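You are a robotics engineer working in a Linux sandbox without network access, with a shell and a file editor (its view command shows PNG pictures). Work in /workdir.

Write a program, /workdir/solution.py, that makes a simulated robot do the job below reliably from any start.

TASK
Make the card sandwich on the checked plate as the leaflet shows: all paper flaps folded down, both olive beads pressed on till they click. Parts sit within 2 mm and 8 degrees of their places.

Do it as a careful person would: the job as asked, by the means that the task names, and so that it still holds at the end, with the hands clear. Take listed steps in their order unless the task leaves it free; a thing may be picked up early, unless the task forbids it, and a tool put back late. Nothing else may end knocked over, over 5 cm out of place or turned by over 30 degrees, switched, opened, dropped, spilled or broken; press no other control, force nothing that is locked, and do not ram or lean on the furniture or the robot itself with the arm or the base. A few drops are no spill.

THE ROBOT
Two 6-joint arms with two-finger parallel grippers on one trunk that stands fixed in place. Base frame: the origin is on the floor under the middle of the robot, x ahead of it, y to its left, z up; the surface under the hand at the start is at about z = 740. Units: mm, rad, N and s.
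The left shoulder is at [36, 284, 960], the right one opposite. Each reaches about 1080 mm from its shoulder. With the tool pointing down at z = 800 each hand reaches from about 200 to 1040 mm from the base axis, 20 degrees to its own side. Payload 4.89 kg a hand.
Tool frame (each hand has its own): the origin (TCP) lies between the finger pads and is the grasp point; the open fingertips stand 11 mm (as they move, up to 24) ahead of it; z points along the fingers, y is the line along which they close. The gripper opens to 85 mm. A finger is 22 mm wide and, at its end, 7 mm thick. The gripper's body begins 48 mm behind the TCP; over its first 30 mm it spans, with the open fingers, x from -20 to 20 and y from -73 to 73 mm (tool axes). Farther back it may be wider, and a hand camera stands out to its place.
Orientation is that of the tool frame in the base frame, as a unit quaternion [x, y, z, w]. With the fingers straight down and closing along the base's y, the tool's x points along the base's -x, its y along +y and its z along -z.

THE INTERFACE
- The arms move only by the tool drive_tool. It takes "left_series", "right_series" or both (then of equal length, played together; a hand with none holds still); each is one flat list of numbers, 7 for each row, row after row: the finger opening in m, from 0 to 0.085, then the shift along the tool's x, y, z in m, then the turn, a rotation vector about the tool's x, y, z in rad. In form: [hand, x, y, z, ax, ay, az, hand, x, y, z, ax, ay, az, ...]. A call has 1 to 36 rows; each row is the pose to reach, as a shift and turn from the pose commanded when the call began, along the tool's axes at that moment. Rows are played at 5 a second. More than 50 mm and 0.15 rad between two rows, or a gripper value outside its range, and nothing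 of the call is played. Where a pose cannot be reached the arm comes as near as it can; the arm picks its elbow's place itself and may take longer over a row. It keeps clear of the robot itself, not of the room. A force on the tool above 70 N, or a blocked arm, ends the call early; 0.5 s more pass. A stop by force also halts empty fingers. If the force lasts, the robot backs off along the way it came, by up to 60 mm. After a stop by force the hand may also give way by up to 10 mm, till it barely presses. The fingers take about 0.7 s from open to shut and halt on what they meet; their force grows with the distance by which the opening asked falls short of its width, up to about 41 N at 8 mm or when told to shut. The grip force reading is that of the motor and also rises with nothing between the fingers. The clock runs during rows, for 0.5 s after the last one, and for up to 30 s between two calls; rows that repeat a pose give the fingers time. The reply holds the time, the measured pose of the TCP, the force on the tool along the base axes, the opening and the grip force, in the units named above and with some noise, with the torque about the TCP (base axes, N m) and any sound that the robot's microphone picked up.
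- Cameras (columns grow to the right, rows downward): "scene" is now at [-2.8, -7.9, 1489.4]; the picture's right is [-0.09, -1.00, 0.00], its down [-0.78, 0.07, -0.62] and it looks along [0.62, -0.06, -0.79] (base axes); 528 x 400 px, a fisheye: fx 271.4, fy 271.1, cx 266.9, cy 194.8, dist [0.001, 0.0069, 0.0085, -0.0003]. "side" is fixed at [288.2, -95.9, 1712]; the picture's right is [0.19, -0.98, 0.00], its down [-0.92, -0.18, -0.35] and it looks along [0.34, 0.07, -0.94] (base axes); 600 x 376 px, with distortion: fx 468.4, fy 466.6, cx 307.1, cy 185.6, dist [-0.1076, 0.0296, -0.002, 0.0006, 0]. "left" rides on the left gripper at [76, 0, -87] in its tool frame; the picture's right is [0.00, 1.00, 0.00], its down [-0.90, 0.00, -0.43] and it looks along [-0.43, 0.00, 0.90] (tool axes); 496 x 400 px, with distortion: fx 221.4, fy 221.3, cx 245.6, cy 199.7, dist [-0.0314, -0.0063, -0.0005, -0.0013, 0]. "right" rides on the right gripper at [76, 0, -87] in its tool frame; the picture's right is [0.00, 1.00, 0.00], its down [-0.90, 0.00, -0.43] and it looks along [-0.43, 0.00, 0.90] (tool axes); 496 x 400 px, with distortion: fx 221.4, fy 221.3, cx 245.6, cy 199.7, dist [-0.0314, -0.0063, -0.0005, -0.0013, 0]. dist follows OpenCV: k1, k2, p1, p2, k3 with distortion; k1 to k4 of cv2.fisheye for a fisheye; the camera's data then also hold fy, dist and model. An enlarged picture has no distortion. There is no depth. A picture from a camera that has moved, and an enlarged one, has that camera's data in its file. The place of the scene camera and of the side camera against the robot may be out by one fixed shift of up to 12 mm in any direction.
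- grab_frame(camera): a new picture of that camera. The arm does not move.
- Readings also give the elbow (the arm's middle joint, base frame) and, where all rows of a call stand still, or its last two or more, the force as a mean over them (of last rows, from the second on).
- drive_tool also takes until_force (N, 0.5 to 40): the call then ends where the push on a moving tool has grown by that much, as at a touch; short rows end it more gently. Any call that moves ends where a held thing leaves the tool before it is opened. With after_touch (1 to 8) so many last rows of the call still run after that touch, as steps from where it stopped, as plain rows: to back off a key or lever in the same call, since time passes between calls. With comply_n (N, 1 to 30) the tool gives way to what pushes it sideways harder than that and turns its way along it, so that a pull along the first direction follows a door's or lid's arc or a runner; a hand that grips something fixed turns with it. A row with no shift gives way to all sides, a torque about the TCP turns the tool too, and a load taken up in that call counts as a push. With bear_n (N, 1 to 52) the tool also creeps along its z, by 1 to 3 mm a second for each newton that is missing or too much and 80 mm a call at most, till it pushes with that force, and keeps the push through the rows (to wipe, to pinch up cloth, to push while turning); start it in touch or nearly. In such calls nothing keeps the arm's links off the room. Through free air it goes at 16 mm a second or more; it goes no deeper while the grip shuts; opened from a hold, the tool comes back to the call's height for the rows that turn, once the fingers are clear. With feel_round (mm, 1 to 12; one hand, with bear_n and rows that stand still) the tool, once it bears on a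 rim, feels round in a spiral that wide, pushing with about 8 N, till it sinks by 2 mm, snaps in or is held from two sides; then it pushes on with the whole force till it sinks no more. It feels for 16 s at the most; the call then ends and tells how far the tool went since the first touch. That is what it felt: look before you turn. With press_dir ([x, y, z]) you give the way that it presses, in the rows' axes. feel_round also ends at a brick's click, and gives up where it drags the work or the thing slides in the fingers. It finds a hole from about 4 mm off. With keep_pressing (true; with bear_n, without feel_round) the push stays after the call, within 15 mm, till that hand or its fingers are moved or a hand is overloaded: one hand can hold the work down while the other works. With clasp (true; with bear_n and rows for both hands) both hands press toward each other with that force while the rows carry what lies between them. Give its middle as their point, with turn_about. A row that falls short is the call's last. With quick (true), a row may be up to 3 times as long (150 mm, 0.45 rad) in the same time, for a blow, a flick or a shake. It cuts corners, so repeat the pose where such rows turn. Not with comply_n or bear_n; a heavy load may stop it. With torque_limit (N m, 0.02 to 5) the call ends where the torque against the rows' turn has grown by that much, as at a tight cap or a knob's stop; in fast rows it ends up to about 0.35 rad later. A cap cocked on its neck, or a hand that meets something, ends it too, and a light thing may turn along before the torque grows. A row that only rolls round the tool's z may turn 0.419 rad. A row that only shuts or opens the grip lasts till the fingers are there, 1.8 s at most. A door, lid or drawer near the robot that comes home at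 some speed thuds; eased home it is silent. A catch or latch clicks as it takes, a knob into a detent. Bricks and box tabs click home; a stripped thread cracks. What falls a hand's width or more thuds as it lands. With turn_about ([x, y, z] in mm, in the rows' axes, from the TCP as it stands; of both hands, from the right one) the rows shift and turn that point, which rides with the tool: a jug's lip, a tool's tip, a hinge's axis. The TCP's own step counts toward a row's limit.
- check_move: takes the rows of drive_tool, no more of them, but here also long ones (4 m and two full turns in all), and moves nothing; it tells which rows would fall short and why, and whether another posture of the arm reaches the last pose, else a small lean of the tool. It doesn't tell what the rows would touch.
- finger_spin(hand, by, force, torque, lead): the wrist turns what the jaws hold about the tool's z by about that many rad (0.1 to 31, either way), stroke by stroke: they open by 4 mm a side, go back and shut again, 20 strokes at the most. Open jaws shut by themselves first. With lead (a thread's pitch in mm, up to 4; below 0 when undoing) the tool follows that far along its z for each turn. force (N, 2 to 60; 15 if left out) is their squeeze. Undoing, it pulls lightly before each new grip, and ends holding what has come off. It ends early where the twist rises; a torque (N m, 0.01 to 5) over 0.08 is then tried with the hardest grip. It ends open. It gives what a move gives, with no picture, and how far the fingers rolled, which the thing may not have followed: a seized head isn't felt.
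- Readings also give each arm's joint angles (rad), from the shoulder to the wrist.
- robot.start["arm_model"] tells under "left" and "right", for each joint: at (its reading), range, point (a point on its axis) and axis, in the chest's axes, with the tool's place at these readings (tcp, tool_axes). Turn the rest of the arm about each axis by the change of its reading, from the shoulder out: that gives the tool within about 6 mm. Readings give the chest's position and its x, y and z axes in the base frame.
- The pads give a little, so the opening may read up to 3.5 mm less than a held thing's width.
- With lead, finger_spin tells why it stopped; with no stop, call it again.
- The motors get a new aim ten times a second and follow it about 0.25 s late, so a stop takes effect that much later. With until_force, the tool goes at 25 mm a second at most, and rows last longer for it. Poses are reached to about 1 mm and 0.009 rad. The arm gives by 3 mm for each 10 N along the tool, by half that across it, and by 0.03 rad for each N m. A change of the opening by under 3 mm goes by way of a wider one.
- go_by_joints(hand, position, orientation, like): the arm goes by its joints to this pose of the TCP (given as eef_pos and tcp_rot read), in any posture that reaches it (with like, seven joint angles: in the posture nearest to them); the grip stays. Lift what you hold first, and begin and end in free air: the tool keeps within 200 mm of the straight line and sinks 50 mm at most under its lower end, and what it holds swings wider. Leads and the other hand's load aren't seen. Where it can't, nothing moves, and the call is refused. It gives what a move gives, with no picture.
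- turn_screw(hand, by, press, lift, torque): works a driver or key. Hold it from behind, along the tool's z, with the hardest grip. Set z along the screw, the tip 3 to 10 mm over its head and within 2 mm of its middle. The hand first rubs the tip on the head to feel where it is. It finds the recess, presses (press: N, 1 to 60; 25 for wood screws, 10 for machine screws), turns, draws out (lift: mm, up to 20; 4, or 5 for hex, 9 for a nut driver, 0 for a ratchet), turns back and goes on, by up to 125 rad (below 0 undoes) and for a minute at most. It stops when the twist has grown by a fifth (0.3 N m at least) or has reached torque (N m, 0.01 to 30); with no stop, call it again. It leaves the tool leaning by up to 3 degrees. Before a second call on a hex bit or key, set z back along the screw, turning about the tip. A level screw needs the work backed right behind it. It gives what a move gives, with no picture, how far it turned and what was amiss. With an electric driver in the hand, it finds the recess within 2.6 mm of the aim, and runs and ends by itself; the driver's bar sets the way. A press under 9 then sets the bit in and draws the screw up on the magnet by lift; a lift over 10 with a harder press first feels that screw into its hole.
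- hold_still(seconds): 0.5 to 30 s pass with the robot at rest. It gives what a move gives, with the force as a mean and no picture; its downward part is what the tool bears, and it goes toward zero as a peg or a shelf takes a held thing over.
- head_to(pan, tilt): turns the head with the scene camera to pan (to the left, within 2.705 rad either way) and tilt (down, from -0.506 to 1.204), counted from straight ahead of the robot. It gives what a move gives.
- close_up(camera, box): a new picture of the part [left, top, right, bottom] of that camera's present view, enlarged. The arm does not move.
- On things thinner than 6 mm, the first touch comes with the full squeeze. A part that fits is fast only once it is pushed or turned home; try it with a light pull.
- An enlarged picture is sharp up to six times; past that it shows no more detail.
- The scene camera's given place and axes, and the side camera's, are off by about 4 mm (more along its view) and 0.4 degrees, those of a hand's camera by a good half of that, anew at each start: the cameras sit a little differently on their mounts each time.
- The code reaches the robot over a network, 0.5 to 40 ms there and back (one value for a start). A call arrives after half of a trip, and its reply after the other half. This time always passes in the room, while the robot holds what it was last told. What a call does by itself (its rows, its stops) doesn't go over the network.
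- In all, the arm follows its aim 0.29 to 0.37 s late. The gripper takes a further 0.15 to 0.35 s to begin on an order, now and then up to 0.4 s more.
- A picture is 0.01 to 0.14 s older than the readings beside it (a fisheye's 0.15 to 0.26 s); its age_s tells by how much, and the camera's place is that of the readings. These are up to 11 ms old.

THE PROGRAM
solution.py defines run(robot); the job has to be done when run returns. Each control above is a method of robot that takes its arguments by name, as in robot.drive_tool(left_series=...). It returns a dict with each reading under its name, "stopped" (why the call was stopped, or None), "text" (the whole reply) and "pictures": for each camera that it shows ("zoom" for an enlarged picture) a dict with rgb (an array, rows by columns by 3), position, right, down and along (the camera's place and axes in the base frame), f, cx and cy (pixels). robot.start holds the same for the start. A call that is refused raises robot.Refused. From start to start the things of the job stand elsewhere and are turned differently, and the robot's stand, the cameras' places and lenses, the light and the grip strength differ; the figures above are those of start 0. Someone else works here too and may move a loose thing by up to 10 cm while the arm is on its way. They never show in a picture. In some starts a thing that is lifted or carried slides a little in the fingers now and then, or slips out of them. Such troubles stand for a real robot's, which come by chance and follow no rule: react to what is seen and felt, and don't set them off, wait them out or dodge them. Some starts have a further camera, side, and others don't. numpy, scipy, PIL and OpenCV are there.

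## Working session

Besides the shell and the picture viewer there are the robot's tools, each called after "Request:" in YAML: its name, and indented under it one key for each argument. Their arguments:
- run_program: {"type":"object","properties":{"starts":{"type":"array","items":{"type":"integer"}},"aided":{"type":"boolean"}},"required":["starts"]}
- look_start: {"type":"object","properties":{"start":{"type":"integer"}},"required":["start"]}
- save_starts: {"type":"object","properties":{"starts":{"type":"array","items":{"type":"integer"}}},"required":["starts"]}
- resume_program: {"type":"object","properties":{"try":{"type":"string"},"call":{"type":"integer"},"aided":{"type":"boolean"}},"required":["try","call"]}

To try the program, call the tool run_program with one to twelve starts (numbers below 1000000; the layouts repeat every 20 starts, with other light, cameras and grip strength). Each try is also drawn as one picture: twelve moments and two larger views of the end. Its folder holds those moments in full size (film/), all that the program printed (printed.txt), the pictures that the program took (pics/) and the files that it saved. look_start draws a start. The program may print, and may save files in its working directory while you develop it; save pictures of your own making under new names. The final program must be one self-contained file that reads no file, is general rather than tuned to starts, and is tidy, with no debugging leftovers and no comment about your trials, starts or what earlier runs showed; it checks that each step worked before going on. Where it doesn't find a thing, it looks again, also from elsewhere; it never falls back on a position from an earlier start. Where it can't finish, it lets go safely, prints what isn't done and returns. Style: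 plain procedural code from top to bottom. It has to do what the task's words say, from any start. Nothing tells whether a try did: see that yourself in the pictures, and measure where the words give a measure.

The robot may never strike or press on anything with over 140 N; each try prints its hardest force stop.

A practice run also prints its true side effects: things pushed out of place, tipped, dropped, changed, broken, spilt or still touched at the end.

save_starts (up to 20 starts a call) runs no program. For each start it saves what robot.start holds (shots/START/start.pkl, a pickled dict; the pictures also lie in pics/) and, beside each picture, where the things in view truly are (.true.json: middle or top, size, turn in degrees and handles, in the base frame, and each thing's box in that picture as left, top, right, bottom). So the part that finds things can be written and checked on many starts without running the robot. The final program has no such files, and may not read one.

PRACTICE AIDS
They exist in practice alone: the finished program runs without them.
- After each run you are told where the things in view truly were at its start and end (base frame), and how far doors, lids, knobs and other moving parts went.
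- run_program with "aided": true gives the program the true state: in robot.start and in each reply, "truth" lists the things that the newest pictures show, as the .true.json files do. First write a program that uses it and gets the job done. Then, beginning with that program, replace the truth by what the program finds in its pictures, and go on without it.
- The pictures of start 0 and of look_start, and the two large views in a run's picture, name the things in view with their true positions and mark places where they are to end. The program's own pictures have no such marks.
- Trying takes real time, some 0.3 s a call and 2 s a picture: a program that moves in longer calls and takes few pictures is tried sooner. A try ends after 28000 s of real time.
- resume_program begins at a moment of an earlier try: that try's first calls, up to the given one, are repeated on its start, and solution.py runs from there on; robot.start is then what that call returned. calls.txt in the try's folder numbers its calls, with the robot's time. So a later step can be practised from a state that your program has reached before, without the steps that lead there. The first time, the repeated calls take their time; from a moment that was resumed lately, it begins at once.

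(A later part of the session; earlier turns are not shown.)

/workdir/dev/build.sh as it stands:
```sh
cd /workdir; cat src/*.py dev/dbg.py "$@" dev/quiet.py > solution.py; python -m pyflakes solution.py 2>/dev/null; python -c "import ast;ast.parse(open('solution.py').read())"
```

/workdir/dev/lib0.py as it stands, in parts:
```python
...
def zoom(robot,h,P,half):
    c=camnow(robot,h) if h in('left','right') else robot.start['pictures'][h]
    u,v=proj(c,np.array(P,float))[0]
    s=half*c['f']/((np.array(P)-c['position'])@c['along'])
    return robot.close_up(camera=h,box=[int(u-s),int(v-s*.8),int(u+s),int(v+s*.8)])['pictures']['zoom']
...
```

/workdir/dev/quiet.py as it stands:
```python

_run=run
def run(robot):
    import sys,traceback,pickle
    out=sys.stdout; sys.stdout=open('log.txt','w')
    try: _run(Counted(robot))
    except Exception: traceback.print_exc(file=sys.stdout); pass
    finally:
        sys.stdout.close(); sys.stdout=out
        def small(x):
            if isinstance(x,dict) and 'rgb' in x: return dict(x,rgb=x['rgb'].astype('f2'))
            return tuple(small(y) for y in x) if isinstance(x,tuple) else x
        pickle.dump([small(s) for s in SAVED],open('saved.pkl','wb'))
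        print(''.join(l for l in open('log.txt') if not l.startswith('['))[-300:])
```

View /workdir/dev/m.png

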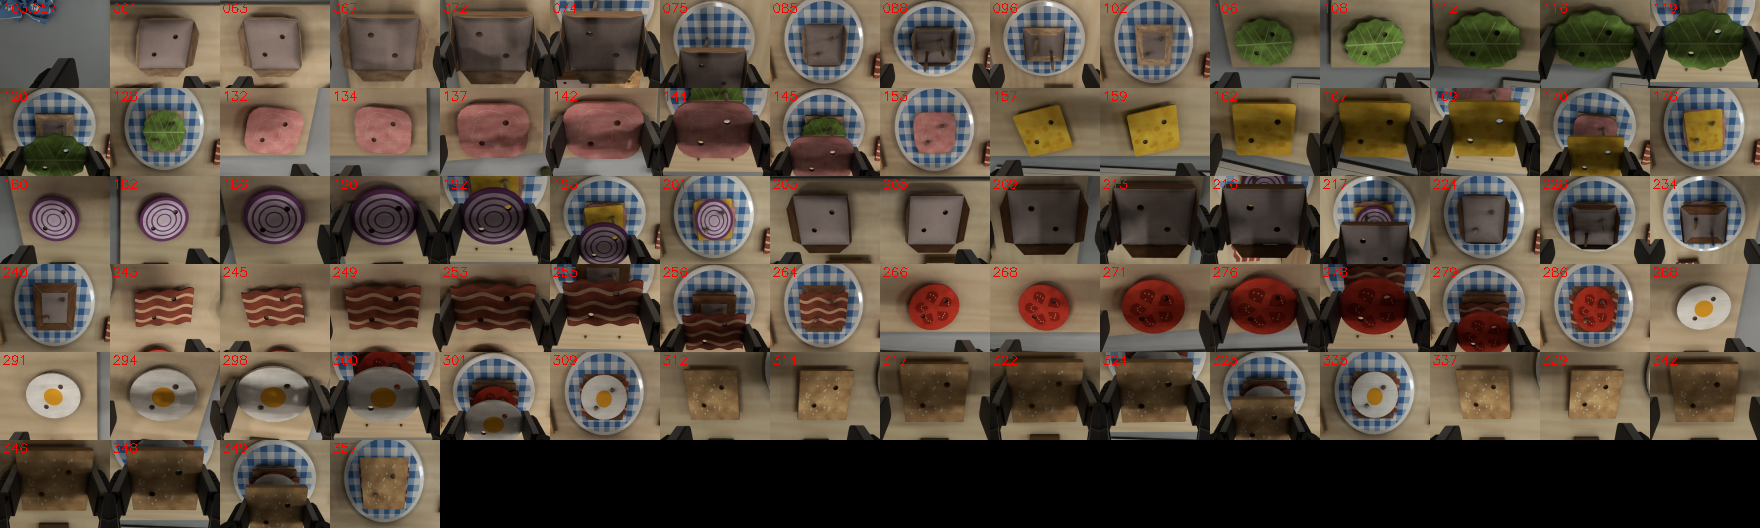

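Request:
run_program:
  starts: [110,111,112,113,114,115,116,117,118,119]

```text
start 110: the program ran to its end; ended at 549 s after 342 calls; force stops 0; side effects: none; picture: runs/035_start110/film.png
truly, at the start (base frame, mm): pale bread tile middle [607.0, 115.0, 767.0], turned -90.0 degrees; punched lettuce card middle [783.0, -265.0, 766.0], turned -86.0 degrees; punched ham card middle [783.0, 195.0, 766.0], turned -96.0 degrees; punched cheese card middle [783.0, -160.0, 766.0], turned -82.0 degrees; punched onion card middle [695.0, -265.0, 766.0], turned -93.0 degrees; dark bread tile middle [607.0, -185.0, 767.0], turned -90.0 degrees; punched bacon card middle [695.0, 90.0, 766.0], turned -86.0 degrees; punched tomato card middle [783.0, 90.0, 766.0], turned -96.0 degrees; punched egg card middle [695.0, 195.0, 766.0], turned -82.0 degrees; seeded bread tile middle [695.0, -160.0, 767.0], turned -90.0 degrees; olive bead middle [636.0, 228.0, 762.0], turned -18.0 degrees; olive bead middle [765.0, -97.0, 762.0], turned -45.0 degrees; pale bread tile left flap middle [607.0, 146.0, 775.0], turned to 70.0 degrees (shut 180.0, open 0.0); pale bread tile near flap middle [574.0, 115.0, 775.0], turned to 60.0 degrees (shut 180.0, open 0.0); pale bread tile far flap middle [639.0, 115.0, 775.0], turned to 64.0 degrees (shut 180.0, open 0.0); pale bread tile right flap middle [607.0, 84.0, 775.0], turned to 67.0 degrees (shut 180.0, open 0.0)
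truly, at the end (base frame, mm): pale bread tile middle [665.0, -34.0, 769.0], turned -90.0 degrees; punched lettuce card middle [665.0, -35.0, 774.0], turned -90.0 degrees; punched ham card middle [665.0, -35.0, 777.0], turned -90.0 degrees; punched cheese card middle [665.0, -35.0, 780.0], turned -88.0 degrees; punched onion card middle [665.0, -35.0, 783.0], turned -90.0 degrees; dark bread tile middle [665.0, -35.0, 788.0], turned -90.0 degrees; punched bacon card middle [666.0, -35.0, 793.0], turned -90.0 degrees; punched tomato card middle [665.0, -35.0, 796.0], turned -90.0 degrees; punched egg card middle [665.0, -35.0, 799.0], turned -90.0 degrees; seeded bread tile middle [665.0, -35.0, 804.0], turned -89.0 degrees; olive bead middle [654.0, -24.0, 819.0], turned 25.0 degrees; olive bead middle [676.0, -46.0, 819.0], turned -90.0 degrees; blue napkin middle [694.0, -507.0, 764.0], its own corners [[749.0, -451.0, 779.0], [685.0, -461.0, 753.0], [642.0, -610.0, 773.0], [772.0, -535.0, 754.0]], 25% lying open; yellow napkin middle [780.0, 441.0, 763.0], its own corners [[733.0, 455.0, 740.0], [703.0, 406.0, 792.0], [880.0, 419.0, 768.0], [821.0, 405.0, 740.0]], 20% lying open
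truly, parts that move: pale bread tile left flap turns from 180 (shut) to 0 (open) degrees: 70 at the start, 69.9 to 180 on the way, 180 at the end; pale bread tile near flap turns from 180 (shut) to 0 (open) degrees: 60 at the start, 60 to 180 on the way, 180 at the end; pale bread tile far flap turns from 180 (shut) to 0 (open) degrees: 64 at the start, 64 to 180 on the way, 180 at the end; pale bread tile right flap turns from 180 (shut) to 0 (open) degrees: 67 at the start, 67 to 180 on the way, 180 at the end; dark bread tile right flap turns from 180 (shut) to 0 (open) degrees: 67 at the start, 66.9 to 180 on the way, 180 at the end; dark bread tile far flap turns from 180 (shut) to 0 (open) degrees: 64 at the start, 64 to 180 on the way, 180 at the end; dark bread tile near flap turns from 180 (shut) to 0 (open) degrees: 60 at the start, 60 to 180 on the way, 180 at the end; dark bread tile left flap turns from 180 (shut) to 0 (open) degrees: 70 at the start, 69.8 to 180 on the way, 180 at the end

start 111: the program ran to its end; ended at 529 s after 345 calls; force stops 0; side effects: none; picture: runs/035_start111/film.png
truly, at the start (base frame, mm): pale bread tile middle [557.0, 115.0, 767.0], turned -90.0 degrees; punched lettuce card middle [733.0, -265.0, 766.0], turned -86.0 degrees; punched ham card middle [733.0, 195.0, 766.0], turned -96.0 degrees; punched cheese card middle [733.0, -160.0, 766.0], turned -82.0 degrees; punched onion card middle [645.0, -265.0, 766.0], turned -93.0 degrees; dark bread tile middle [557.0, -185.0, 767.0], turned -90.0 degrees; punched bacon card middle [645.0, 90.0, 766.0], turned -86.0 degrees; punched tomato card middle [733.0, 90.0, 766.0], turned -96.0 degrees; punched egg card middle [645.0, 195.0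, 766.0], turned -82.0 degrees; seeded bread tile middle [645.0, -160.0, 767.0], turned -90.0 degrees; olive bead middle [729.0, 261.0, 750.0], turned 40.0 degrees; olive bead middle [560.0, 170.0, 762.0], turned -178.0 degrees; pale bread tile left flap middle [557.0, 145.0, 775.0], turned to 70.0 degrees (shut 180.0, open 0.0); pale bread tile near flap middle [524.0, 115.0, 775.0], turned to 60.0 degrees (shut 180.0, open 0.0); dark bread tile right flap middle [557.0, -216.0, 775.0], turned to 67.0 degrees (shut 180.0, open 0.0); pale bread tile far flap middle [589.0, 115.0, 775.0], turned to 64.0 degrees (shut 180.0, open 0.0)
truly, at the end (base frame, mm): pale bread tile middle [615.0, -35.0, 769.0], turned -90.0 degrees; punched lettuce card middle [615.0, -35.0, 774.0], turned -90.0 degrees; punched ham card middle [615.0, -35.0, 777.0], turned -90.0 degrees; punched cheese card middle [615.0, -35.0, 780.0], turned -90.0 degrees; punched onion card middle [615.0, -35.0, 783.0], turned -90.0 degrees; dark bread tile middle [615.0, -35.0, 788.0], turned -89.0 degrees; punched bacon card middle [615.0, -35.0, 793.0], turned -89.0 degrees; punched tomato card middle [615.0, -34.0, 796.0], turned -89.0 degrees; punched egg card middle [615.0, -35.0, 799.0], turned -89.0 degrees; seeded bread tile middle [615.0, -35.0, 804.0], turned -89.0 degrees; olive bead middle [626.0, -46.0, 819.0], turned 69.0 degrees; olive bead middle [604.0, -24.0, 819.0], turned 137.0 degrees; blue napkin middle [644.0, -508.0, 764.0], its own corners [[699.0, -451.0, 779.0], [635.0, -461.0, 753.0], [592.0, -610.0, 773.0], [722.0, -535.0, 754.0]], 25% lying open; yellow napkin middle [731.0, 440.0, 763.0], its own corners [[683.0, 455.0, 740.0], [653.0, 406.0, 792.0], [830.0, 419.0, 768.0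], [771.0, 405.0, 740.0]], 20% lying open; dark bread tile right flap middle [616.0, -59.0, 791.0], turned to 180.0 degrees (shut 180.0, open 0.0)
truly, parts that move: pale bread tile left flap turns from 180 (shut) to 0 (open) degrees: 70 at the start, 69.9 to 180 on the way, 180 at the end; pale bread tile near flap turns from 180 (shut) to 0 (open) degrees: 60 at the start, 60 to 180 on the way, 180 at the end; dark bread tile right flap turns from 180 (shut) to 0 (open) degrees: 67 at the start, 66.9 to 180 on the way, 180 at the end; pale bread tile far flap turns from 180 (shut) to 0 (open) degrees: 64 at the start, 64 to 180 on the way, 180 at the end; dark bread tile far flap turns from 180 (shut) to 0 (open) degrees: 64 at the start, 64 to 180 on the way, 180 at the end; dark bread tile left flap turns from 180 (shut) to 0 (open) degrees: 70 at the start, 69.8 to 180 on the way, 180 at the end; dark bread tile near flap turns from 180 (shut) to 0 (open) degrees: 60 at the start, 60 to 180 on the way, 180 at the end; pale bread tile right flap turns from 180 (shut) to 0 (open) degrees: 67 at the start, 67 to 180 on the way, 180 at the end

start 112: the program ran to its end; ended at 533 s after 345 calls; force stops 0; side effects: none; picture: runs/035_start112/film.png
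truly, at the start (base frame, mm): pale bread tile middle [607.0, 15.0, 767.0], turned -90.0 degrees; punched lettuce card middle [783.0, -365.0, 766.0], turned -86.0 degrees; punched ham card middle [783.0, 95.0, 766.0], turned -96.0 degrees; punched cheese card middle [783.0, -260.0, 766.0], turned -82.0 degrees; punched onion card middle [695.0, -365.0, 766.0], turned -93.0 degrees; dark bread tile middle [607.0, -285.0, 767.0], turned -90.0 degrees; punched bacon card middle [695.0, -10.0, 766.0], turned -86.0 degrees; punched tomato card middle [783.0, -10.0, 766.0], turned -96.0 degrees; punched egg card middle [695.0, 95.0, 766.0], turned -82.0 degrees; seeded bread tile middle [695.0, -260.0, 767.0], turned -90.0 degrees; olive bead middle [779.0, -176.0, 762.0], turned -127.0 degrees; olive bead middle [861.0, 99.0, 750.0], turned -44.0 degrees; pale bread tile left flap middle [607.0, 45.0, 775.0], turned to 70.0 degrees (shut 180.0, open 0.0); pale bread tile far flap middle [639.0, 15.0, 775.0], turned to 64.0 degrees (shut 180.0, open 0.0); pale bread tile near flap middle [574.0, 15.0, 775.0], turned to 60.0 degrees (shut 180.0, open 0.0); pale bread tile right flap middle [607.0, -16.0, 775.0], turned to 67.0 degrees (shut 180.0, open 0.0)
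truly, at the end (base frame, mm): pale bread tile middle [668.0, -136.0, 769.0], turned -90.0 degrees; punched lettuce card middle [667.0, -136.0, 774.0], turned -90.0 degrees; punched ham card middle [668.0, -136.0, 777.0], turned -90.0 degrees; punched cheese card middle [668.0, -136.0, 780.0], turned -89.0 degrees; punched onion card middle [668.0, -136.0, 783.0], turned -89.0 degrees; dark bread tile middle [667.0, -136.0, 788.0], turned -90.0 degrees; punched bacon card middle [668.0, -136.0, 793.0], turned -90.0 degrees; punched tomato card middle [667.0, -136.0, 796.0], turned -90.0 degrees; punched egg card middle [667.0, -136.0, 799.0], turned -90.0 degrees; seeded bread tile middle [667.0, -135.0, 804.0], turned -90.0 degrees; olive bead middle [656.0, -125.0, 819.0], turned 157.0 degrees; olive bead middle [678.0, -147.0, 819.0], turned -90.0 degrees; blue napkin middle [694.0, -608.0, 764.0], its own corners [[749.0, -551.0, 779.0], [685.0, -561.0, 753.0], [642.0, -710.0, 773.0], [772.0, -635.0, 754.0]], 25% lying open; dark bread tile right flap middle [667.0, -159.0, 791.0], turned to 180.0 degrees (shut 180.0, open 0.0); dark bread tile near flap middle [642.0, -136.0, 791.0], turned to 180.0 degrees (shut 180.0, open 0.0); pale bread tile right flap middle [668.0, -159.0, 772.0], turned to 180.0 degrees (shut 180.0, open 0.0)
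truly, parts that move: pale bread tile left flap turns from 180 (shut) to 0 (open) degrees: 70 at the start, 69.9 to 180 on the way, 180 at the end; pale bread tile far flap turns from 180 (shut) to 0 (open) degrees: 64 at the start, 64 to 180 on the way, 180 at the end; pale bread tile near flap turns from 180 (shut) to 0 (open) degrees: 60 at the start, 60 to 180 on the way, 180 at the end; pale bread tile right flap turns from 180 (shut) to 0 (open) degrees: 67 at the start, 67 to 180 on the way, 180 at the end; dark bread tile right flap turns from 180 (shut) to 0 (open) degrees: 67 at the start, 66.9 to 180 on the way, 180 at the end; dark bread tile far flap turns from 180 (shut) to 0 (open) degrees: 64 at the start, 64 to 180 on the way, 180 at the end; dark bread tile near flap turns from 180 (shut) to 0 (open) degrees: 60 at the start, 60 to 180 on the way, 180 at the end; dark bread tile left flap turns from 180 (shut) to 0 (open) degrees: 70 at the start, 69.8 to 180 on the way, 180 at the end

start 113: the program ran to its end; ended at 534 s after 341 calls; force stops 0; side effects: none; picture: runs/035_start113/film.png
truly, at the start (base frame, mm): pale bread tile middle [557.0, 115.0, 767.0], turned -90.0 degrees; punched lettuce card middle [733.0, -265.0, 766.0], turned -86.0 degrees; punched ham card middle [733.0, 195.0, 766.0], turned -96.0 degrees; punched cheese card middle [733.0, -160.0, 766.0], turned -82.0 degrees; punched onion card middle [645.0, -265.0, 766.0], turned -93.0 degrees; dark bread tile middle [557.0, -185.0, 767.0], turned -90.0 degrees; punched bacon card middle [645.0, 90.0, 766.0], turned -86.0 degrees; punched tomato card middle [733.0, 90.0, 766.0], turned -96.0 degrees; punched egg card middle [645.0, 195.0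, 766.0], turned -82.0 degrees; seeded bread tile middle [645.0, -160.0, 767.0], turned -90.0 degrees; olive bead middle [470.0, -197.0, 750.0], turned 100.0 degrees; olive bead middle [491.0, -128.0, 750.0], turned 138.0 degrees; pale bread tile left flap middle [557.0, 146.0, 775.0], turned to 70.0 degrees (shut 180.0, open 0.0); pale bread tile far flap middle [589.0, 115.0, 775.0], turned to 64.0 degrees (shut 180.0, open 0.0); pale bread tile near flap middle [524.0, 115.0, 775.0], turned to 60.0 degrees (shut 180.0, open 0.0); dark bread tile right flap middle [557.0, -216.0, 775.0], turned to 67.0 degrees (shut 180.0, open 0.0)
truly, at the end (base frame, mm): pale bread tile middle [614.0, -34.0, 769.0], turned -90.0 degrees; punched lettuce card middle [615.0, -35.0, 774.0], turned -90.0 degrees; punched ham card middle [615.0, -35.0, 777.0], turned -90.0 degrees; punched cheese card middle [615.0, -35.0, 780.0], turned -90.0 degrees; punched onion card middle [615.0, -35.0, 783.0], turned -89.0 degrees; dark bread tile middle [615.0, -35.0, 788.0], turned -89.0 degrees; punched bacon card middle [614.0, -34.0, 793.0], turned -90.0 degrees; punched tomato card middle [614.0, -35.0, 796.0], turned -89.0 degrees; punched egg card middle [614.0, -35.0, 799.0], turned -89.0 degrees; seeded bread tile middle [614.0, -35.0, 804.0], turned -89.0 degrees; olive bead middle [604.0, -24.0, 819.0], turned 39.0 degrees; olive bead middle [626.0, -46.0, 819.0], turned 93.0 degrees; blue napkin middle [644.0, -507.0, 764.0], its own corners [[699.0, -451.0, 779.0], [635.0, -461.0, 753.0], [592.0, -610.0, 773.0], [722.0, -535.0, 754.0]], 25% lying open; yellow napkin middle [730.0, 441.0, 763.0], its own corners [[683.0, 455.0, 740.0], [653.0, 406.0, 792.0], [830.0, 419.0,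 768.0], [771.0, 405.0, 740.0]], 20% lying open; dark bread tile right flap middle [615.0, -58.0, 791.0], turned to 180.0 degrees (shut 180.0, open 0.0)
truly, parts that move: pale bread tile left flap turns from 180 (shut) to 0 (open) degrees: 70 at the start, 69.9 to 180 on the way, 180 at the end; pale bread tile far flap turns from 180 (shut) to 0 (open) degrees: 64 at the start, 64 to 180 on the way, 180 at the end; pale bread tile near flap turns from 180 (shut) to 0 (open) degrees: 60 at the start, 60 to 180 on the way, 180 at the end; dark bread tile right flap turns from 180 (shut) to 0 (open) degrees: 67 at the start, 66.9 to 180 on the way, 180 at the end; dark bread tile far flap turns from 180 (shut) to 0 (open) degrees: 64 at the start, 64 to 180 on the way, 180 at the end; dark bread tile left flap turns from 180 (shut) to 0 (open) degrees: 70 at the start, 69.8 to 180 on the way, 180 at the end; dark bread tile near flap turns from 180 (shut) to 0 (open) degrees: 60 at the start, 60 to 180 on the way, 180 at the end; pale bread tile right flap turns from 180 (shut) to 0 (open) degrees: 67 at the start, 67 to 180 on the way, 180 at the end

start 114: the program ran to its end; ended at 531 s after 345 calls; force stops 0; side effects: none; picture: runs/035_start114/film.png
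truly, at the start (base frame, mm): pale bread tile middle [557.0, 115.0, 767.0], turned -90.0 degrees; punched lettuce card middle [733.0, -265.0, 766.0], turned -86.0 degrees; punched ham card middle [733.0, 195.0, 766.0], turned -96.0 degrees; punched cheese card middle [733.0, -160.0, 766.0], turned -82.0 degrees; punched onion card middle [645.0, -265.0, 766.0], turned -93.0 degrees; dark bread tile middle [557.0, -185.0, 767.0], turned -90.0 degrees; punched bacon card middle [645.0, 90.0, 766.0], turned -86.0 degrees; punched tomato card middle [733.0, 90.0, 766.0], turned -96.0 degrees; punched egg card middle [645.0, 195.0, 766.0], turned -82.0 degrees; seeded bread tile middle [645.0, -160.0, 767.0], turned -90.0 degrees; olive bead middle [524.0, -77.0, 762.0], turned 53.0 degrees; olive bead middle [544.0, -133.0, 762.0], turned 145.0 degrees; pale bread tile left flap middle [557.0, 146.0, 775.0], turned to 70.0 degrees (shut 180.0, open 0.0); pale bread tile near flap middle [524.0, 115.0, 775.0], turned to 60.0 degrees (shut 180.0, open 0.0); pale bread tile far flap middle [589.0, 115.0, 775.0], turned to 64.0 degrees (shut 180.0, open 0.0); pale bread tile right flap middle [557.0, 84.0, 775.0], turned to 67.0 degrees (shut 180.0, open 0.0)
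truly, at the end (base frame, mm): pale bread tile middle [615.0, -34.0, 769.0], turned -90.0 degrees; punched lettuce card middle [615.0, -35.0, 774.0], turned -89.0 degrees; punched ham card middle [615.0, -34.0, 777.0], turned -88.0 degrees; punched cheese card middle [615.0, -34.0, 780.0], turned -88.0 degrees; punched onion card middle [615.0, -35.0, 783.0], turned -90.0 degrees; dark bread tile middle [615.0, -35.0, 788.0], turned -90.0 degrees; punched bacon card middle [615.0, -35.0, 793.0], turned -90.0 degrees; punched tomato card middle [614.0, -35.0, 796.0], turned -90.0 degrees; punched egg card middle [615.0, -35.0, 799.0], turned -90.0 degrees; seeded bread tile middle [615.0, -34.0, 804.0], turned -89.0 degrees; olive bead middle [604.0, -24.0, 819.0], turned 8.0 degrees; olive bead middle [626.0, -46.0, 819.0], turned 103.0 degrees; blue napkin middle [644.0, -507.0, 764.0], its own corners [[699.0, -451.0, 779.0], [635.0, -461.0, 753.0], [592.0, -610.0, 773.0], [722.0, -535.0, 754.0]], 25% lying open; yellow napkin middle [730.0, 441.0, 763.0], its own corners [[683.0, 455.0, 740.0], [653.0, 406.0, 792.0], [830.0, 419.0, 768.0], [771.0, 405.0, 740.0]], 20% lying open; dark bread tile right flap middle [615.0, -59.0, 791.0], turned to 180.0 degrees (shut 180.0, open 0.0)
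truly, parts that move: pale bread tile left flap turns from 180 (shut) to 0 (open) degrees: 70 at the start, 69.9 to 180 on the way, 180 at the end; pale bread tile near flap turns from 180 (shut) to 0 (open) degrees: 60 at the start, 60 to 180 on the way, 180 at the end; pale bread tile far flap turns from 180 (shut) to 0 (open) degrees: 64 at the start, 64 to 180 on the way, 180 at the end; pale bread tile right flap turns from 180 (shut) to 0 (open) degrees: 67 at the start, 67 to 180 on the way, 180 at the end; dark bread tile right flap turns from 180 (shut) to 0 (open) degrees: 67 at the start, 66.9 to 180 on the way, 180 at the end; dark bread tile far flap turns from 180 (shut) to 0 (open) degrees: 64 at the start, 64 to 180 on the way, 180 at the end; dark bread tile near flap turns from 180 (shut) to 0 (open) degrees: 60 at the start, 60 to 180 on the way, 180 at the end; dark bread tile left flap turns from 180 (shut) to 0 (open) degrees: 70 at the start, 69.8 to 180 on the way, 180 at the end

start 115: the program ran to its end; ended at 488 s after 309 calls; force stops 0; side effects: none; picture: runs/035_start115/film.png
truly, at the start (base frame, mm): pale bread tile middle [557.0, 115.0, 767.0], turned -90.0 degrees; punched lettuce card middle [733.0, -265.0, 766.0], turned -86.0 degrees; punched ham card middle [733.0, 195.0, 766.0], turned -96.0 degrees; punched cheese card middle [733.0, -160.0, 766.0], turned -82.0 degrees; punched onion card middle [645.0, -265.0, 766.0], turned -93.0 degrees; dark bread tile middle [557.0, -185.0, 767.0], turned -90.0 degrees; punched bacon card middle [645.0, 90.0, 766.0], turned -86.0 degrees; punched tomato card middle [733.0, 90.0, 766.0], turned -96.0 degrees; punched egg card middle [645.0, 195.0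, 766.0], turned -82.0 degrees; seeded bread tile middle [645.0, -160.0, 767.0], turned -90.0 degrees; olive bead middle [791.0, 90.0, 750.0], turned 142.0 degrees; olive bead middle [462.0, -89.0, 750.0], turned -161.0 degrees; dark bread tile near flap middle [524.0, -185.0, 775.0], turned to 60.0 degrees (shut 180.0, open 0.0); dark bread tile right flap middle [557.0, -216.0, 775.0], turned to 67.0 degrees (shut 180.0, open 0.0); dark bread tile left flap middle [557.0, -155.0, 775.0], turned to 70.0 degrees (shut 180.0, open 0.0); dark bread tile far flap middle [589.0, -185.0, 775.0], turned to 64.0 degrees (shut 180.0, open 0.0)
truly, at the end (base frame, mm): pale bread tile middle [616.0, -33.0, 769.0], turned -90.0 degrees; punched lettuce card middle [615.0, -34.0, 774.0], turned -90.0 degrees; punched ham card middle [615.0, -34.0, 777.0], turned -90.0 degrees; punched cheese card middle [615.0, -33.0, 781.0], turned -90.0 degrees; punched onion card middle [615.0, -34.0, 786.0], turned -91.0 degrees; dark bread tile middle [615.0, -34.0, 793.0], turned -91.0 degrees; punched bacon card middle [614.0, -33.0, 816.0], turned -94.0 degrees; punched tomato card middle [614.0, -23.0, 821.0], turned -80.0 degrees; punched egg card middle [644.0, 195.0, 766.0], turned -82.0 degrees; seeded bread tile middle [645.0, -160.0, 767.0], turned -90.0 degrees; olive bead middle [791.0, 90.0, 750.0], turned 142.0 degrees; olive bead middle [462.0, -89.0, 750.0], turned -161.0 degrees; blue napkin middle [644.0, -508.0, 764.0], its own corners [[699.0, -451.0, 779.0], [635.0, -461.0, 753.0], [592.0, -610.0, 773.0], [722.0, -535.0, 754.0]], 25% lying open; yellow napkin middle [731.0, 440.0, 763.0], its own corners [[683.0, 455.0, 740.0], [653.0, 406.0, 792.0], [830.0, 419.0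, 768.0], [771.0, 405.0, 740.0]], 20% lying open; dark bread tile right flap middle [615.0, -58.0, 789.0], turned to 180.0 degrees (shut 180.0, open 0.0)
truly, parts that move: dark bread tile near flap turns from 180 (shut) to 0 (open) degrees: 60 at the start, 60 to 181.4 on the way, 180 at the end; dark bread tile right flap turns from 180 (shut) to 0 (open) degrees: 67 at the start, 66.9 to 180 on the way, 180 at the end; dark bread tile left flap turns from 180 (shut) to 0 (open) degrees: 70 at the start, 47.9 to 180 on the way, 50 at the end; dark bread tile far flap turns from 180 (shut) to 0 (open) degrees: 64 at the start, 64 to 180 on the way, 121.8 at the end; pale bread tile right flap turns from 180 (shut) to 0 (open) degrees: 67 at the start, 67 to 180 on the way, 180 at the end; pale bread tile far flap turns from 180 (shut) to 0 (open) degrees: 64 at the start, 64 to 180 on the way, 180 at the end; pale bread tile near flap turns from 180 (shut) to 0 (open) degrees: 60 at the start, 60 to 180 on the way, 180 at the end; pale bread tile left flap turns from 180 (shut) to 0 (open) degrees: 70 at the start, 69.9 to 180 on the way, 180 at the end
Stopped: the plate was lost from sight. Not done: egg, seeded bread, left bead, right bead.

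start 116: the program ran to its end; ended at 594 s after 370 calls; force stops 0; side effects: none; picture: runs/035_start116/film.png
truly, at the start (base frame, mm): pale bread tile middle [657.0, 115.0, 767.0], turned -90.0 degrees; punched lettuce card middle [833.0, -265.0, 766.0], turned -86.0 degrees; punched ham card middle [833.0, 195.0, 766.0], turned -96.0 degrees; punched cheese card middle [833.0, -160.0, 766.0], turned -82.0 degrees; punched onion card middle [745.0, -265.0, 766.0], turned -93.0 degrees; dark bread tile middle [657.0, -185.0, 767.0], turned -90.0 degrees; punched bacon card middle [745.0, 90.0, 766.0], turned -86.0 degrees; punched tomato card middle [833.0, 90.0, 766.0], turned -96.0 degrees; punched egg card middle [745.0, 195.0, 766.0], turned -82.0 degrees; seeded bread tile middle [745.0, -160.0, 767.0], turned -90.0 degrees; olive bead middle [643.0, 227.0, 762.0], turned -179.0 degrees; olive bead middle [649.0, -333.0, 748.0], turned -163.0 degrees; pale bread tile left flap middle [657.0, 146.0, 775.0], turned to 70.0 degrees (shut 180.0, open 0.0); dark bread tile right flap middle [657.0, -215.0, 775.0], turned to 67.0 degrees (shut 180.0, open 0.0); pale bread tile far flap middle [689.0, 115.0, 775.0], turned to 64.0 degrees (shut 180.0, open 0.0); pale bread tile near flap middle [624.0, 115.0, 775.0], turned to 60.0 degrees (shut 180.0, open 0.0)
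truly, at the end (base frame, mm): pale bread tile middle [714.0, -35.0, 769.0], turned -91.0 degrees; punched lettuce card middle [715.0, -35.0, 774.0], turned -91.0 degrees; punched ham card middle [715.0, -35.0, 777.0], turned -91.0 degrees; punched cheese card middle [716.0, -35.0, 780.0], turned -91.0 degrees; punched onion card middle [715.0, -35.0, 783.0], turned -92.0 degrees; dark bread tile middle [715.0, -35.0, 788.0], turned -91.0 degrees; punched bacon card middle [715.0, -35.0, 793.0], turned -90.0 degrees; punched tomato card middle [715.0, -35.0, 796.0], turned -92.0 degrees; punched egg card middle [715.0, -35.0, 799.0], turned -91.0 degrees; seeded bread tile middle [715.0, -35.0, 804.0], turned -91.0 degrees; olive bead middle [704.0, -24.0, 819.0], turned -111.0 degrees; olive bead middle [726.0, -46.0, 819.0], turned -38.0 degrees; blue napkin middle [744.0, -507.0, 764.0], its own corners [[799.0, -451.0, 779.0], [735.0, -461.0, 753.0], [692.0, -610.0, 773.0], [822.0, -535.0, 754.0]], 25% lying open; yellow napkin middle [830.0, 441.0, 763.0], its own corners [[783.0, 455.0, 740.0], [753.0, 406.0, 792.0], [930.0, 419.0, 768.0], [871.0, 405.0, 740.0]], 20% lying open
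truly, parts that move: pale bread tile left flap turns from 180 (shut) to 0 (open) degrees: 70 at the start, 69.9 to 180 on the way, 180 at the end; dark bread tile right flap turns from 180 (shut) to 0 (open) degrees: 67 at the start, 66.9 to 180 on the way, 180 at the end; pale bread tile far flap turns from 180 (shut) to 0 (open) degrees: 64 at the start, 64 to 180 on the way, 180 at the end; pale bread tile near flap turns from 180 (shut) to 0 (open) degrees: 60 at the start, 60 to 180 on the way, 180 at the end; dark bread tile far flap turns from 180 (shut) to 0 (open) degrees: 64 at the start, 64 to 180 on the way, 180 at the end; dark bread tile near flap turns from 180 (shut) to 0 (open) degrees: 60 at the start, 60 to 180 on the way, 180 at the end; pale bread tile right flap turns from 180 (shut) to 0 (open) degrees: 67 at the start, 67 to 180 on the way, 180 at the end; dark bread tile left flap turns from 180 (shut) to 0 (open) degrees: 70 at the start, 69.8 to 180 on the way, 180 at the end

start 117: the program ran to its end; ended at 546 s after 347 calls; force stops 0; side effects: none; picture: runs/035_start117/film.png
truly, at the start (base frame, mm): pale bread tile middle [557.0, 115.0, 767.0], turned -90.0 degrees; punched lettuce card middle [733.0, -265.0, 766.0], turned -86.0 degrees; punched ham card middle [733.0, 195.0, 766.0], turned -96.0 degrees; punched cheese card middle [733.0, -160.0, 766.0], turned -82.0 degrees; punched onion card middle [645.0, -265.0, 766.0], turned -93.0 degrees; dark bread tile middle [557.0, -185.0, 767.0], turned -90.0 degrees; punched bacon card middle [645.0, 90.0, 766.0], turned -86.0 degrees; punched tomato card middle [733.0, 90.0, 766.0], turned -96.0 degrees; punched egg card middle [645.0, 195.0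, 766.0], turned -82.0 degrees; seeded bread tile middle [645.0, -160.0, 767.0], turned -90.0 degrees; olive bead middle [823.0, 204.0, 750.0], turned -99.0 degrees; olive bead middle [734.0, 12.0, 762.0], turned -136.0 degrees; dark bread tile right flap middle [557.0, -216.0, 775.0], turned to 67.0 degrees (shut 180.0, open 0.0); blue napkin middle [644.0, -507.0, 764.0], its own corners [[699.0, -451.0, 779.0], [635.0, -461.0, 753.0], [592.0, -610.0, 773.0], [722.0, -535.0, 754.0]], 25% lying open; dark bread tile far flap middle [590.0, -185.0, 775.0], turned to 64.0 degrees (shut 180.0, open 0.0); dark bread tile near flap middle [524.0, -185.0, 775.0], turned to 60.0 degrees (shut 180.0, open 0.0)
truly, at the end (base frame, mm): pale bread tile middle [615.0, -34.0, 769.0], turned -90.0 degrees; punched lettuce card middle [615.0, -34.0, 774.0], turned -90.0 degrees; punched ham card middle [615.0, -35.0, 777.0], turned -90.0 degrees; punched cheese card middle [615.0, -35.0, 780.0], turned -90.0 degrees; punched onion card middle [615.0, -35.0, 783.0], turned -90.0 degrees; dark bread tile middle [615.0, -35.0, 788.0], turned -90.0 degrees; punched bacon card middle [615.0, -34.0, 793.0], turned -90.0 degrees; punched tomato card middle [615.0, -35.0, 796.0], turned -90.0 degrees; punched egg card middle [615.0, -34.0, 799.0], turned -90.0 degrees; seeded bread tile middle [615.0, -34.0, 804.0], turned -90.0 degrees; olive bead middle [626.0, -45.0, 819.0], turned -146.0 degrees; olive bead middle [604.0, -23.0, 819.0], turned -136.0 degrees; blue napkin middle [644.0, -507.0, 764.0], its own corners [[699.0, -451.0, 779.0], [635.0, -461.0, 753.0], [592.0, -610.0, 773.0], [722.0, -535.0, 754.0]], 25% lying open; yellow napkin middle [730.0, 441.0, 763.0], its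 own corners [[683.0, 455.0, 740.0], [653.0, 406.0, 792.0], [830.0, 419.0, 768.0], [771.0, 405.0, 740.0]], 20% lying open; dark bread tile right flap middle [615.0, -58.0, 791.0], turned to 180.0 degrees (shut 180.0, open 0.0)
truly, parts that move: dark bread tile right flap turns from 180 (shut) to 0 (open) degrees: 67 at the start, 66.9 to 180 on the way, 180 at the end; dark bread tile far flap turns from 180 (shut) to 0 (open) degrees: 64 at the start, 64 to 180 on the way, 180 at the end; dark bread tile near flap turns from 180 (shut) to 0 (open) degrees: 60 at the start, 60 to 180 on the way, 180 at the end; pale bread tile right flap turns from 180 (shut) to 0 (open) degrees: 67 at the start, 67 to 180 on the way, 180 at the end; dark bread tile left flap turns from 180 (shut) to 0 (open) degrees: 70 at the start, 69.8 to 180 on the way, 180 at the end; pale bread tile near flap turns from 180 (shut) to 0 (open) degrees: 60 at the start, 60 to 180 on the way, 180 at the end; pale bread tile far flap turns from 180 (shut) to 0 (open) degrees: 64 at the start, 64 to 180 on the way, 180 at the end; pale bread tile left flap turns from 180 (shut) to 0 (open) degrees: 70 at the start, 69.9 to 180 on the way, 180 at the end

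start 118: the program ran to its end; ended at 543 s after 344 calls; force stops 0; side effects: none; picture: runs/035_start118/film.png
truly, at the start (base frame, mm): pale bread tile middle [557.0, 115.0, 767.0], turned -90.0 degrees; punched lettuce card middle [733.0, -265.0, 766.0], turned -86.0 degrees; punched ham card middle [733.0, 195.0, 766.0], turned -96.0 degrees; punched cheese card middle [733.0, -160.0, 766.0], turned -82.0 degrees; punched onion card middle [645.0, -265.0, 766.0], turned -93.0 degrees; dark bread tile middle [557.0, -185.0, 767.0], turned -90.0 degrees; punched bacon card middle [645.0, 90.0, 766.0], turned -86.0 degrees; punched tomato card middle [733.0, 90.0, 766.0], turned -96.0 degrees; punched egg card middle [645.0, 195.0, 766.0], turned -82.0 degrees; seeded bread tile middle [645.0, -160.0, 767.0], turned -90.0 degrees; olive bead middle [822.0, 200.0, 750.0], turned -17.0 degrees; olive bead middle [488.0, -186.0, 750.0], turned -81.0 degrees; pale bread tile left flap middle [557.0, 146.0, 775.0], turned to 70.0 degrees (shut 180.0, open 0.0); pale bread tile near flap middle [524.0, 115.0, 775.0], turned to 60.0 degrees (shut 180.0, open 0.0); blue napkin middle [644.0, -507.0, 764.0], its own corners [[699.0, -451.0, 779.0], [635.0, -461.0, 753.0], [592.0, -610.0, 773.0], [722.0, -535.0, 754.0]], 25% lying open; pale bread tile far flap middle [589.0, 115.0, 775.0], turned to 64.0 degrees (shut 180.0, open 0.0)
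truly, at the end (base frame, mm): pale bread tile middle [615.0, -36.0, 769.0], turned -90.0 degrees; punched lettuce card middle [615.0, -35.0, 774.0], turned -89.0 degrees; punched ham card middle [616.0, -35.0, 777.0], turned -89.0 degrees; punched cheese card middle [615.0, -35.0, 780.0], turned -90.0 degrees; punched onion card middle [615.0, -36.0, 783.0], turned -90.0 degrees; dark bread tile middle [615.0, -35.0, 788.0], turned -89.0 degrees; punched bacon card middle [615.0, -35.0, 793.0], turned -90.0 degrees; punched tomato card middle [615.0, -36.0, 796.0], turned -90.0 degrees; punched egg card middle [615.0, -35.0, 799.0], turned -90.0 degrees; seeded bread tile middle [615.0, -36.0, 804.0], turned -89.0 degrees; olive bead middle [626.0, -46.0, 819.0], turned -62.0 degrees; olive bead middle [604.0, -24.0, 819.0], turned -124.0 degrees; blue napkin middle [644.0, -507.0, 764.0], its own corners [[699.0, -451.0, 779.0], [635.0, -461.0, 753.0], [592.0, -610.0, 773.0], [722.0, -535.0, 754.0]], 25% lying open; yellow napkin middle [730.0, 441.0, 763.0], its own corners [[683.0, 455.0, 740.0], [653.0, 406.0, 792.0], [830.0, 419.0, 768.0], [771.0, 405.0, 740.0]], 20% lying open; dark bread tile right flap middle [615.0, -58.0, 791.0], turned to 180.0 degrees (shut 180.0, open 0.0)
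truly, parts that move: pale bread tile left flap turns from 180 (shut) to 0 (open) degrees: 70 at the start, 69.9 to 180 on the way, 180 at the end; pale bread tile near flap turns from 180 (shut) to 0 (open) degrees: 60 at the start, 60 to 180 on the way, 180 at the end; pale bread tile far flap turns from 180 (shut) to 0 (open) degrees: 64 at the start, 64 to 180 on the way, 180 at the end; dark bread tile right flap turns from 180 (shut) to 0 (open) degrees: 67 at the start, 66.9 to 180 on the way, 180 at the end; dark bread tile far flap turns from 180 (shut) to 0 (open) degrees: 64 at the start, 64 to 180 on the way, 180 at the end; dark bread tile near flap turns from 180 (shut) to 0 (open) degrees: 60 at the start, 60 to 180 on the way, 180 at the end; dark bread tile left flap turns from 180 (shut) to 0 (open) degrees: 70 at the start, 69.8 to 180 on the way, 180 at the end; pale bread tile right flap turns from 180 (shut) to 0 (open) degrees: 67 at the start, 67 to 180 on the way, 180 at the end

start 119: the program ran to its end; ended at 600 s after 370 calls; force stops 0; side effects: none; picture: runs/035_start119/film.png
truly, at the start (base frame, mm): pale bread tile middle [557.0, 165.0, 767.0], turned -90.0 degrees; punched lettuce card middle [733.0, -215.0, 766.0], turned -86.0 degrees; punched ham card middle [733.0, 245.0, 766.0], turned -96.0 degrees; punched cheese card middle [733.0, -110.0, 766.0], turned -82.0 degrees; punched onion card middle [645.0, -215.0, 766.0], turned -93.0 degrees; dark bread tile middle [557.0, -135.0, 767.0], turned -90.0 degrees; punched bacon card middle [645.0, 140.0, 766.0], turned -86.0 degrees; punched tomato card middle [733.0, 140.0, 766.0], turned -96.0 degrees; punched egg card middle [645.0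, 245.0, 766.0], turned -82.0 degrees; seeded bread tile middle [645.0, -110.0, 767.0], turned -90.0 degrees; olive bead middle [461.0, 73.0, 748.0], turned 63.0 degrees; olive bead middle [768.0, -305.0, 750.0], turned -103.0 degrees; dark bread tile right flap middle [557.0, -166.0, 775.0], turned to 67.0 degrees (shut 180.0, open 0.0); yellow napkin middle [730.0, 491.0, 763.0], its own corners [[683.0, 505.0, 740.0], [653.0, 456.0, 792.0], [830.0, 469.0, 768.0], [771.0, 455.0, 740.0]], 20% lying open; dark bread tile far flap middle [590.0, -135.0, 775.0], turned to 64.0 degrees (shut 180.0, open 0.0); dark bread tile near flap middle [524.0, -135.0, 775.0], turned to 60.0 degrees (shut 180.0, open 0.0)
truly, at the end (base frame, mm): pale bread tile middle [615.0, 14.0, 769.0], turned -90.0 degrees; punched lettuce card middle [616.0, 14.0, 774.0], turned -90.0 degrees; punched ham card middle [616.0, 15.0, 777.0], turned -90.0 degrees; punched cheese card middle [616.0, 15.0, 780.0], turned -90.0 degrees; punched onion card middle [615.0, 15.0, 783.0], turned -90.0 degrees; dark bread tile middle [615.0, 14.0, 788.0], turned -90.0 degrees; punched bacon card middle [615.0, 15.0, 793.0], turned -90.0 degrees; punched tomato card middle [616.0, 15.0, 796.0], turned -90.0 degrees; punched egg card middle [615.0, 15.0, 799.0], turned -90.0 degrees; seeded bread tile middle [615.0, 15.0, 804.0], turned -90.0 degrees; olive bead middle [604.0, 26.0, 819.0], turned 67.0 degrees; olive bead middle [626.0, 4.0, 819.0], turned -151.0 degrees; blue napkin middle [644.0, -457.0, 764.0], its own corners [[699.0, -401.0, 779.0], [635.0, -411.0, 753.0], [592.0, -560.0, 773.0], [722.0, -485.0, 754.0]], 25% lying open; yellow napkin middle [730.0, 491.0, 763.0], its own corners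 [[683.0, 505.0, 740.0], [653.0, 456.0, 792.0], [830.0, 469.0, 768.0], [771.0, 455.0, 740.0]], 20% lying open
truly, parts that move: dark bread tile right flap turns from 180 (shut) to 0 (open) degrees: 67 at the start, 66.9 to 180 on the way, 180 at the end; dark bread tile far flap turns from 180 (shut) to 0 (open) degrees: 64 at the start, 64 to 180 on the way, 180 at the end; dark bread tile near flap turns from 180 (shut) to 0 (open) degrees: 60 at the start, 60 to 180 on the way, 180 at the end; pale bread tile left flap turns from 180 (shut) to 0 (open) degrees: 70 at the start, 69.9 to 180 on the way, 180 at the end; pale bread tile near flap turns from 180 (shut) to 0 (open) degrees: 60 at the start, 60 to 180 on the way, 180 at the end; dark bread tile left flap turns from 180 (shut) to 0 (open) degrees: 70 at the start, 69.8 to 180 on the way, 180 at the end; pale bread tile right flap turns from 180 (shut) to 0 (open) degrees: 67 at the start, 67 to 180 on the way, 180 at the end; pale bread tile far flap turns from 180 (shut) to 0 (open) degrees: 64 at the start, 64 to 180 on the way, 180 at the end
```

```bash
cd /workdir/dev; cp ../solution.py final_035.py; cat > bp3.py <<'E'
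import glob,cv2,sys,numpy as np,os
fs=[f for f in sorted(glob.glob(f'/workdir/runs/{sys.argv[1]}/pics/*zoom.png')) if int(sys.argv[2])<=int(os.path.basename(f)[:3])<=int(sys.argv[3])]
w=int(sys.argv[4]); c=int(sys.argv[5]); ims=[]
for f in fs:
    i=cv2.resize(cv2.imread(f),(w,w*4//5),interpolation=cv2.INTER_AREA); i=(255*(i/255)**0.7).astype('u1'); cv2.putText(i,os.path.basename(f)[:3],(2,14),0,0.5,(0,0,255),1); ims.append(i)
while len(ims)%c: ims.append(ims[0]*0)
cv2.imwrite('m.png',np.vstack([np.hstack(ims[k:k+c]) for k in range(0,len(ims),c)]))
E
python bp3.py 035_start115 195 345 220 8
```

```text
(no output)
```

View /workdir/dev/m.png

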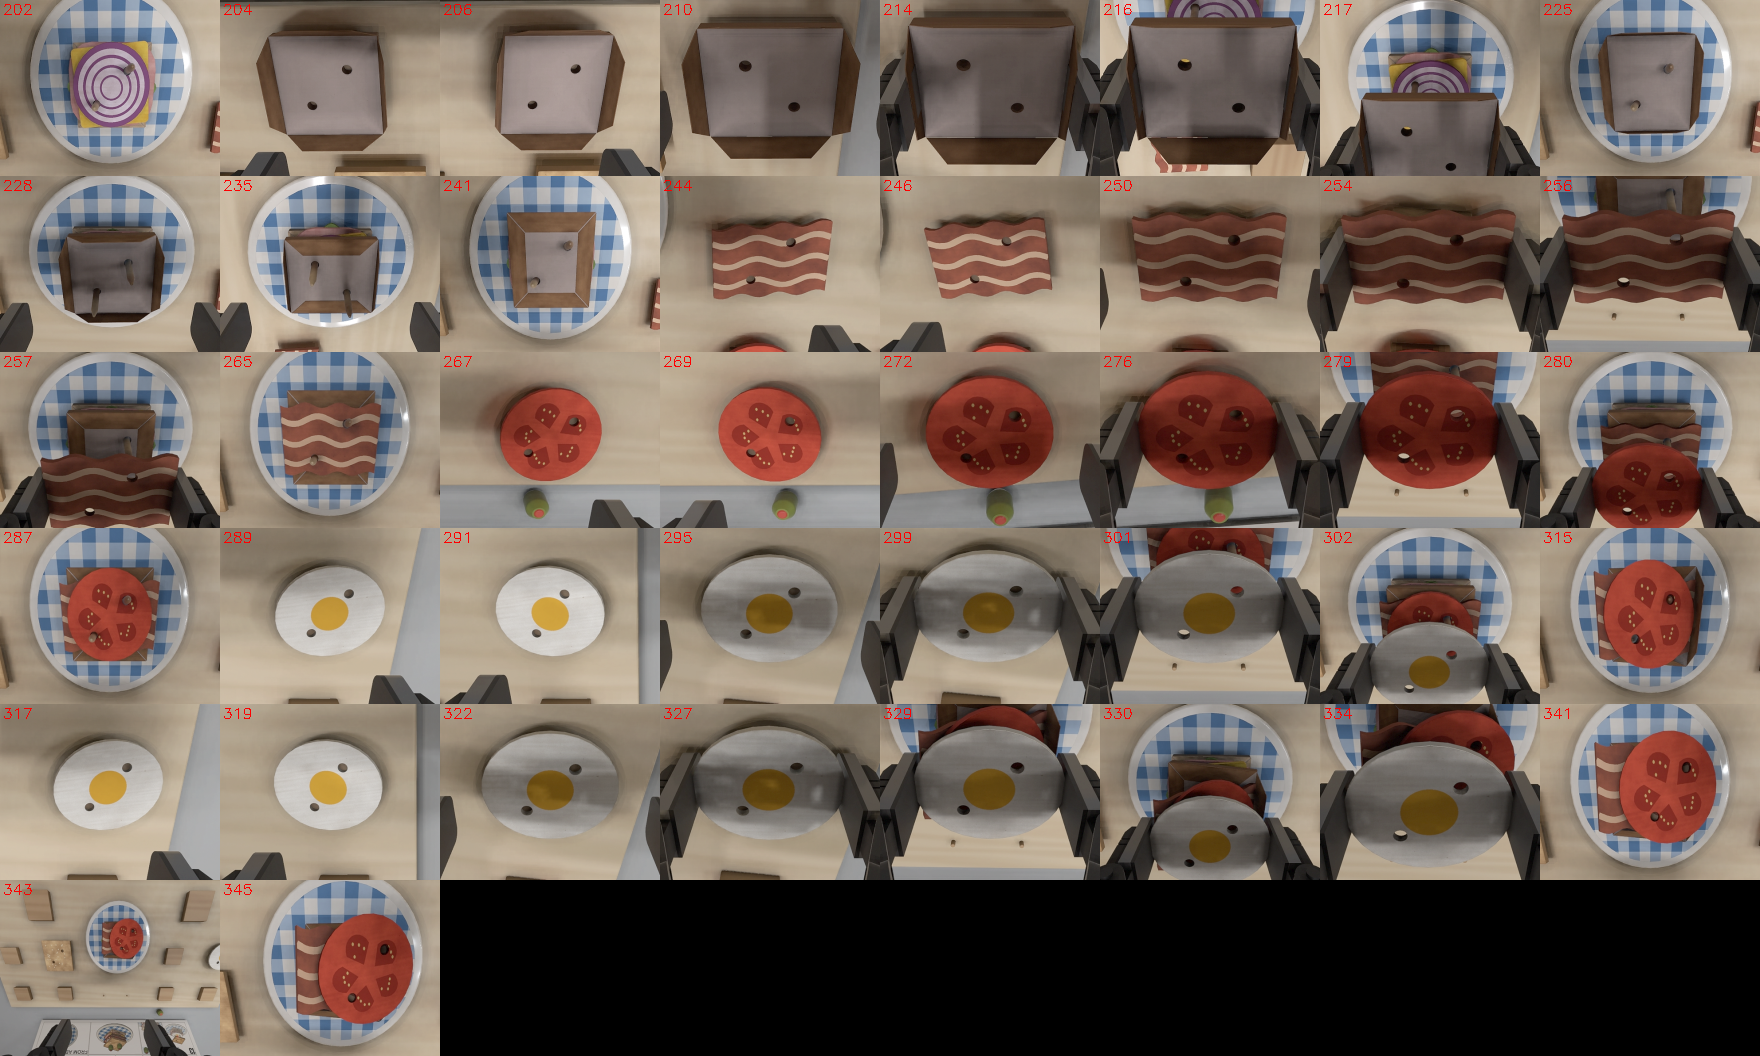

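```bash
cd /workdir/dev; sed -n '280,287p;302,315p' ../runs/035_start115/calls.txt | tr '\n' ';'; echo; sed -n '325,335p' ../runs/034_start103/calls.txt | tr '\n' ';'; cat > t9.py <<'E'
def dbg_truth(h,name): pass
E
sh build.sh dev/t9.py
```

```text
280 441.8 s close_up;281 444.0 s drive_tool;282 447.7 s drive_tool;283 447.7 s close_up;284 451.1 s drive_tool;285 452.6 s drive_tool;286 454.1 s drive_tool;287 454.1 s close_up;302 477.1 s close_up;303 479.1 s drive_tool;304 479.1 s close_up;305 481.5 s drive_tool;306 481.5 s close_up;307 484.2 s drive_tool;308 484.2 s close_up;309 487.6 s drive_tool;
325 489.7 s close_up;326 493.2 s drive_tool;327 494.8 s drive_tool;328 496.4 s drive_tool;329 499.8 s drive_tool;330 499.8 s close_up;331 504.5 s drive_tool;332 505.3 s drive_tool;333 506.1 s drive_tool;334 506.9 s drive_tool;335 507.8 s drive_tool;
```

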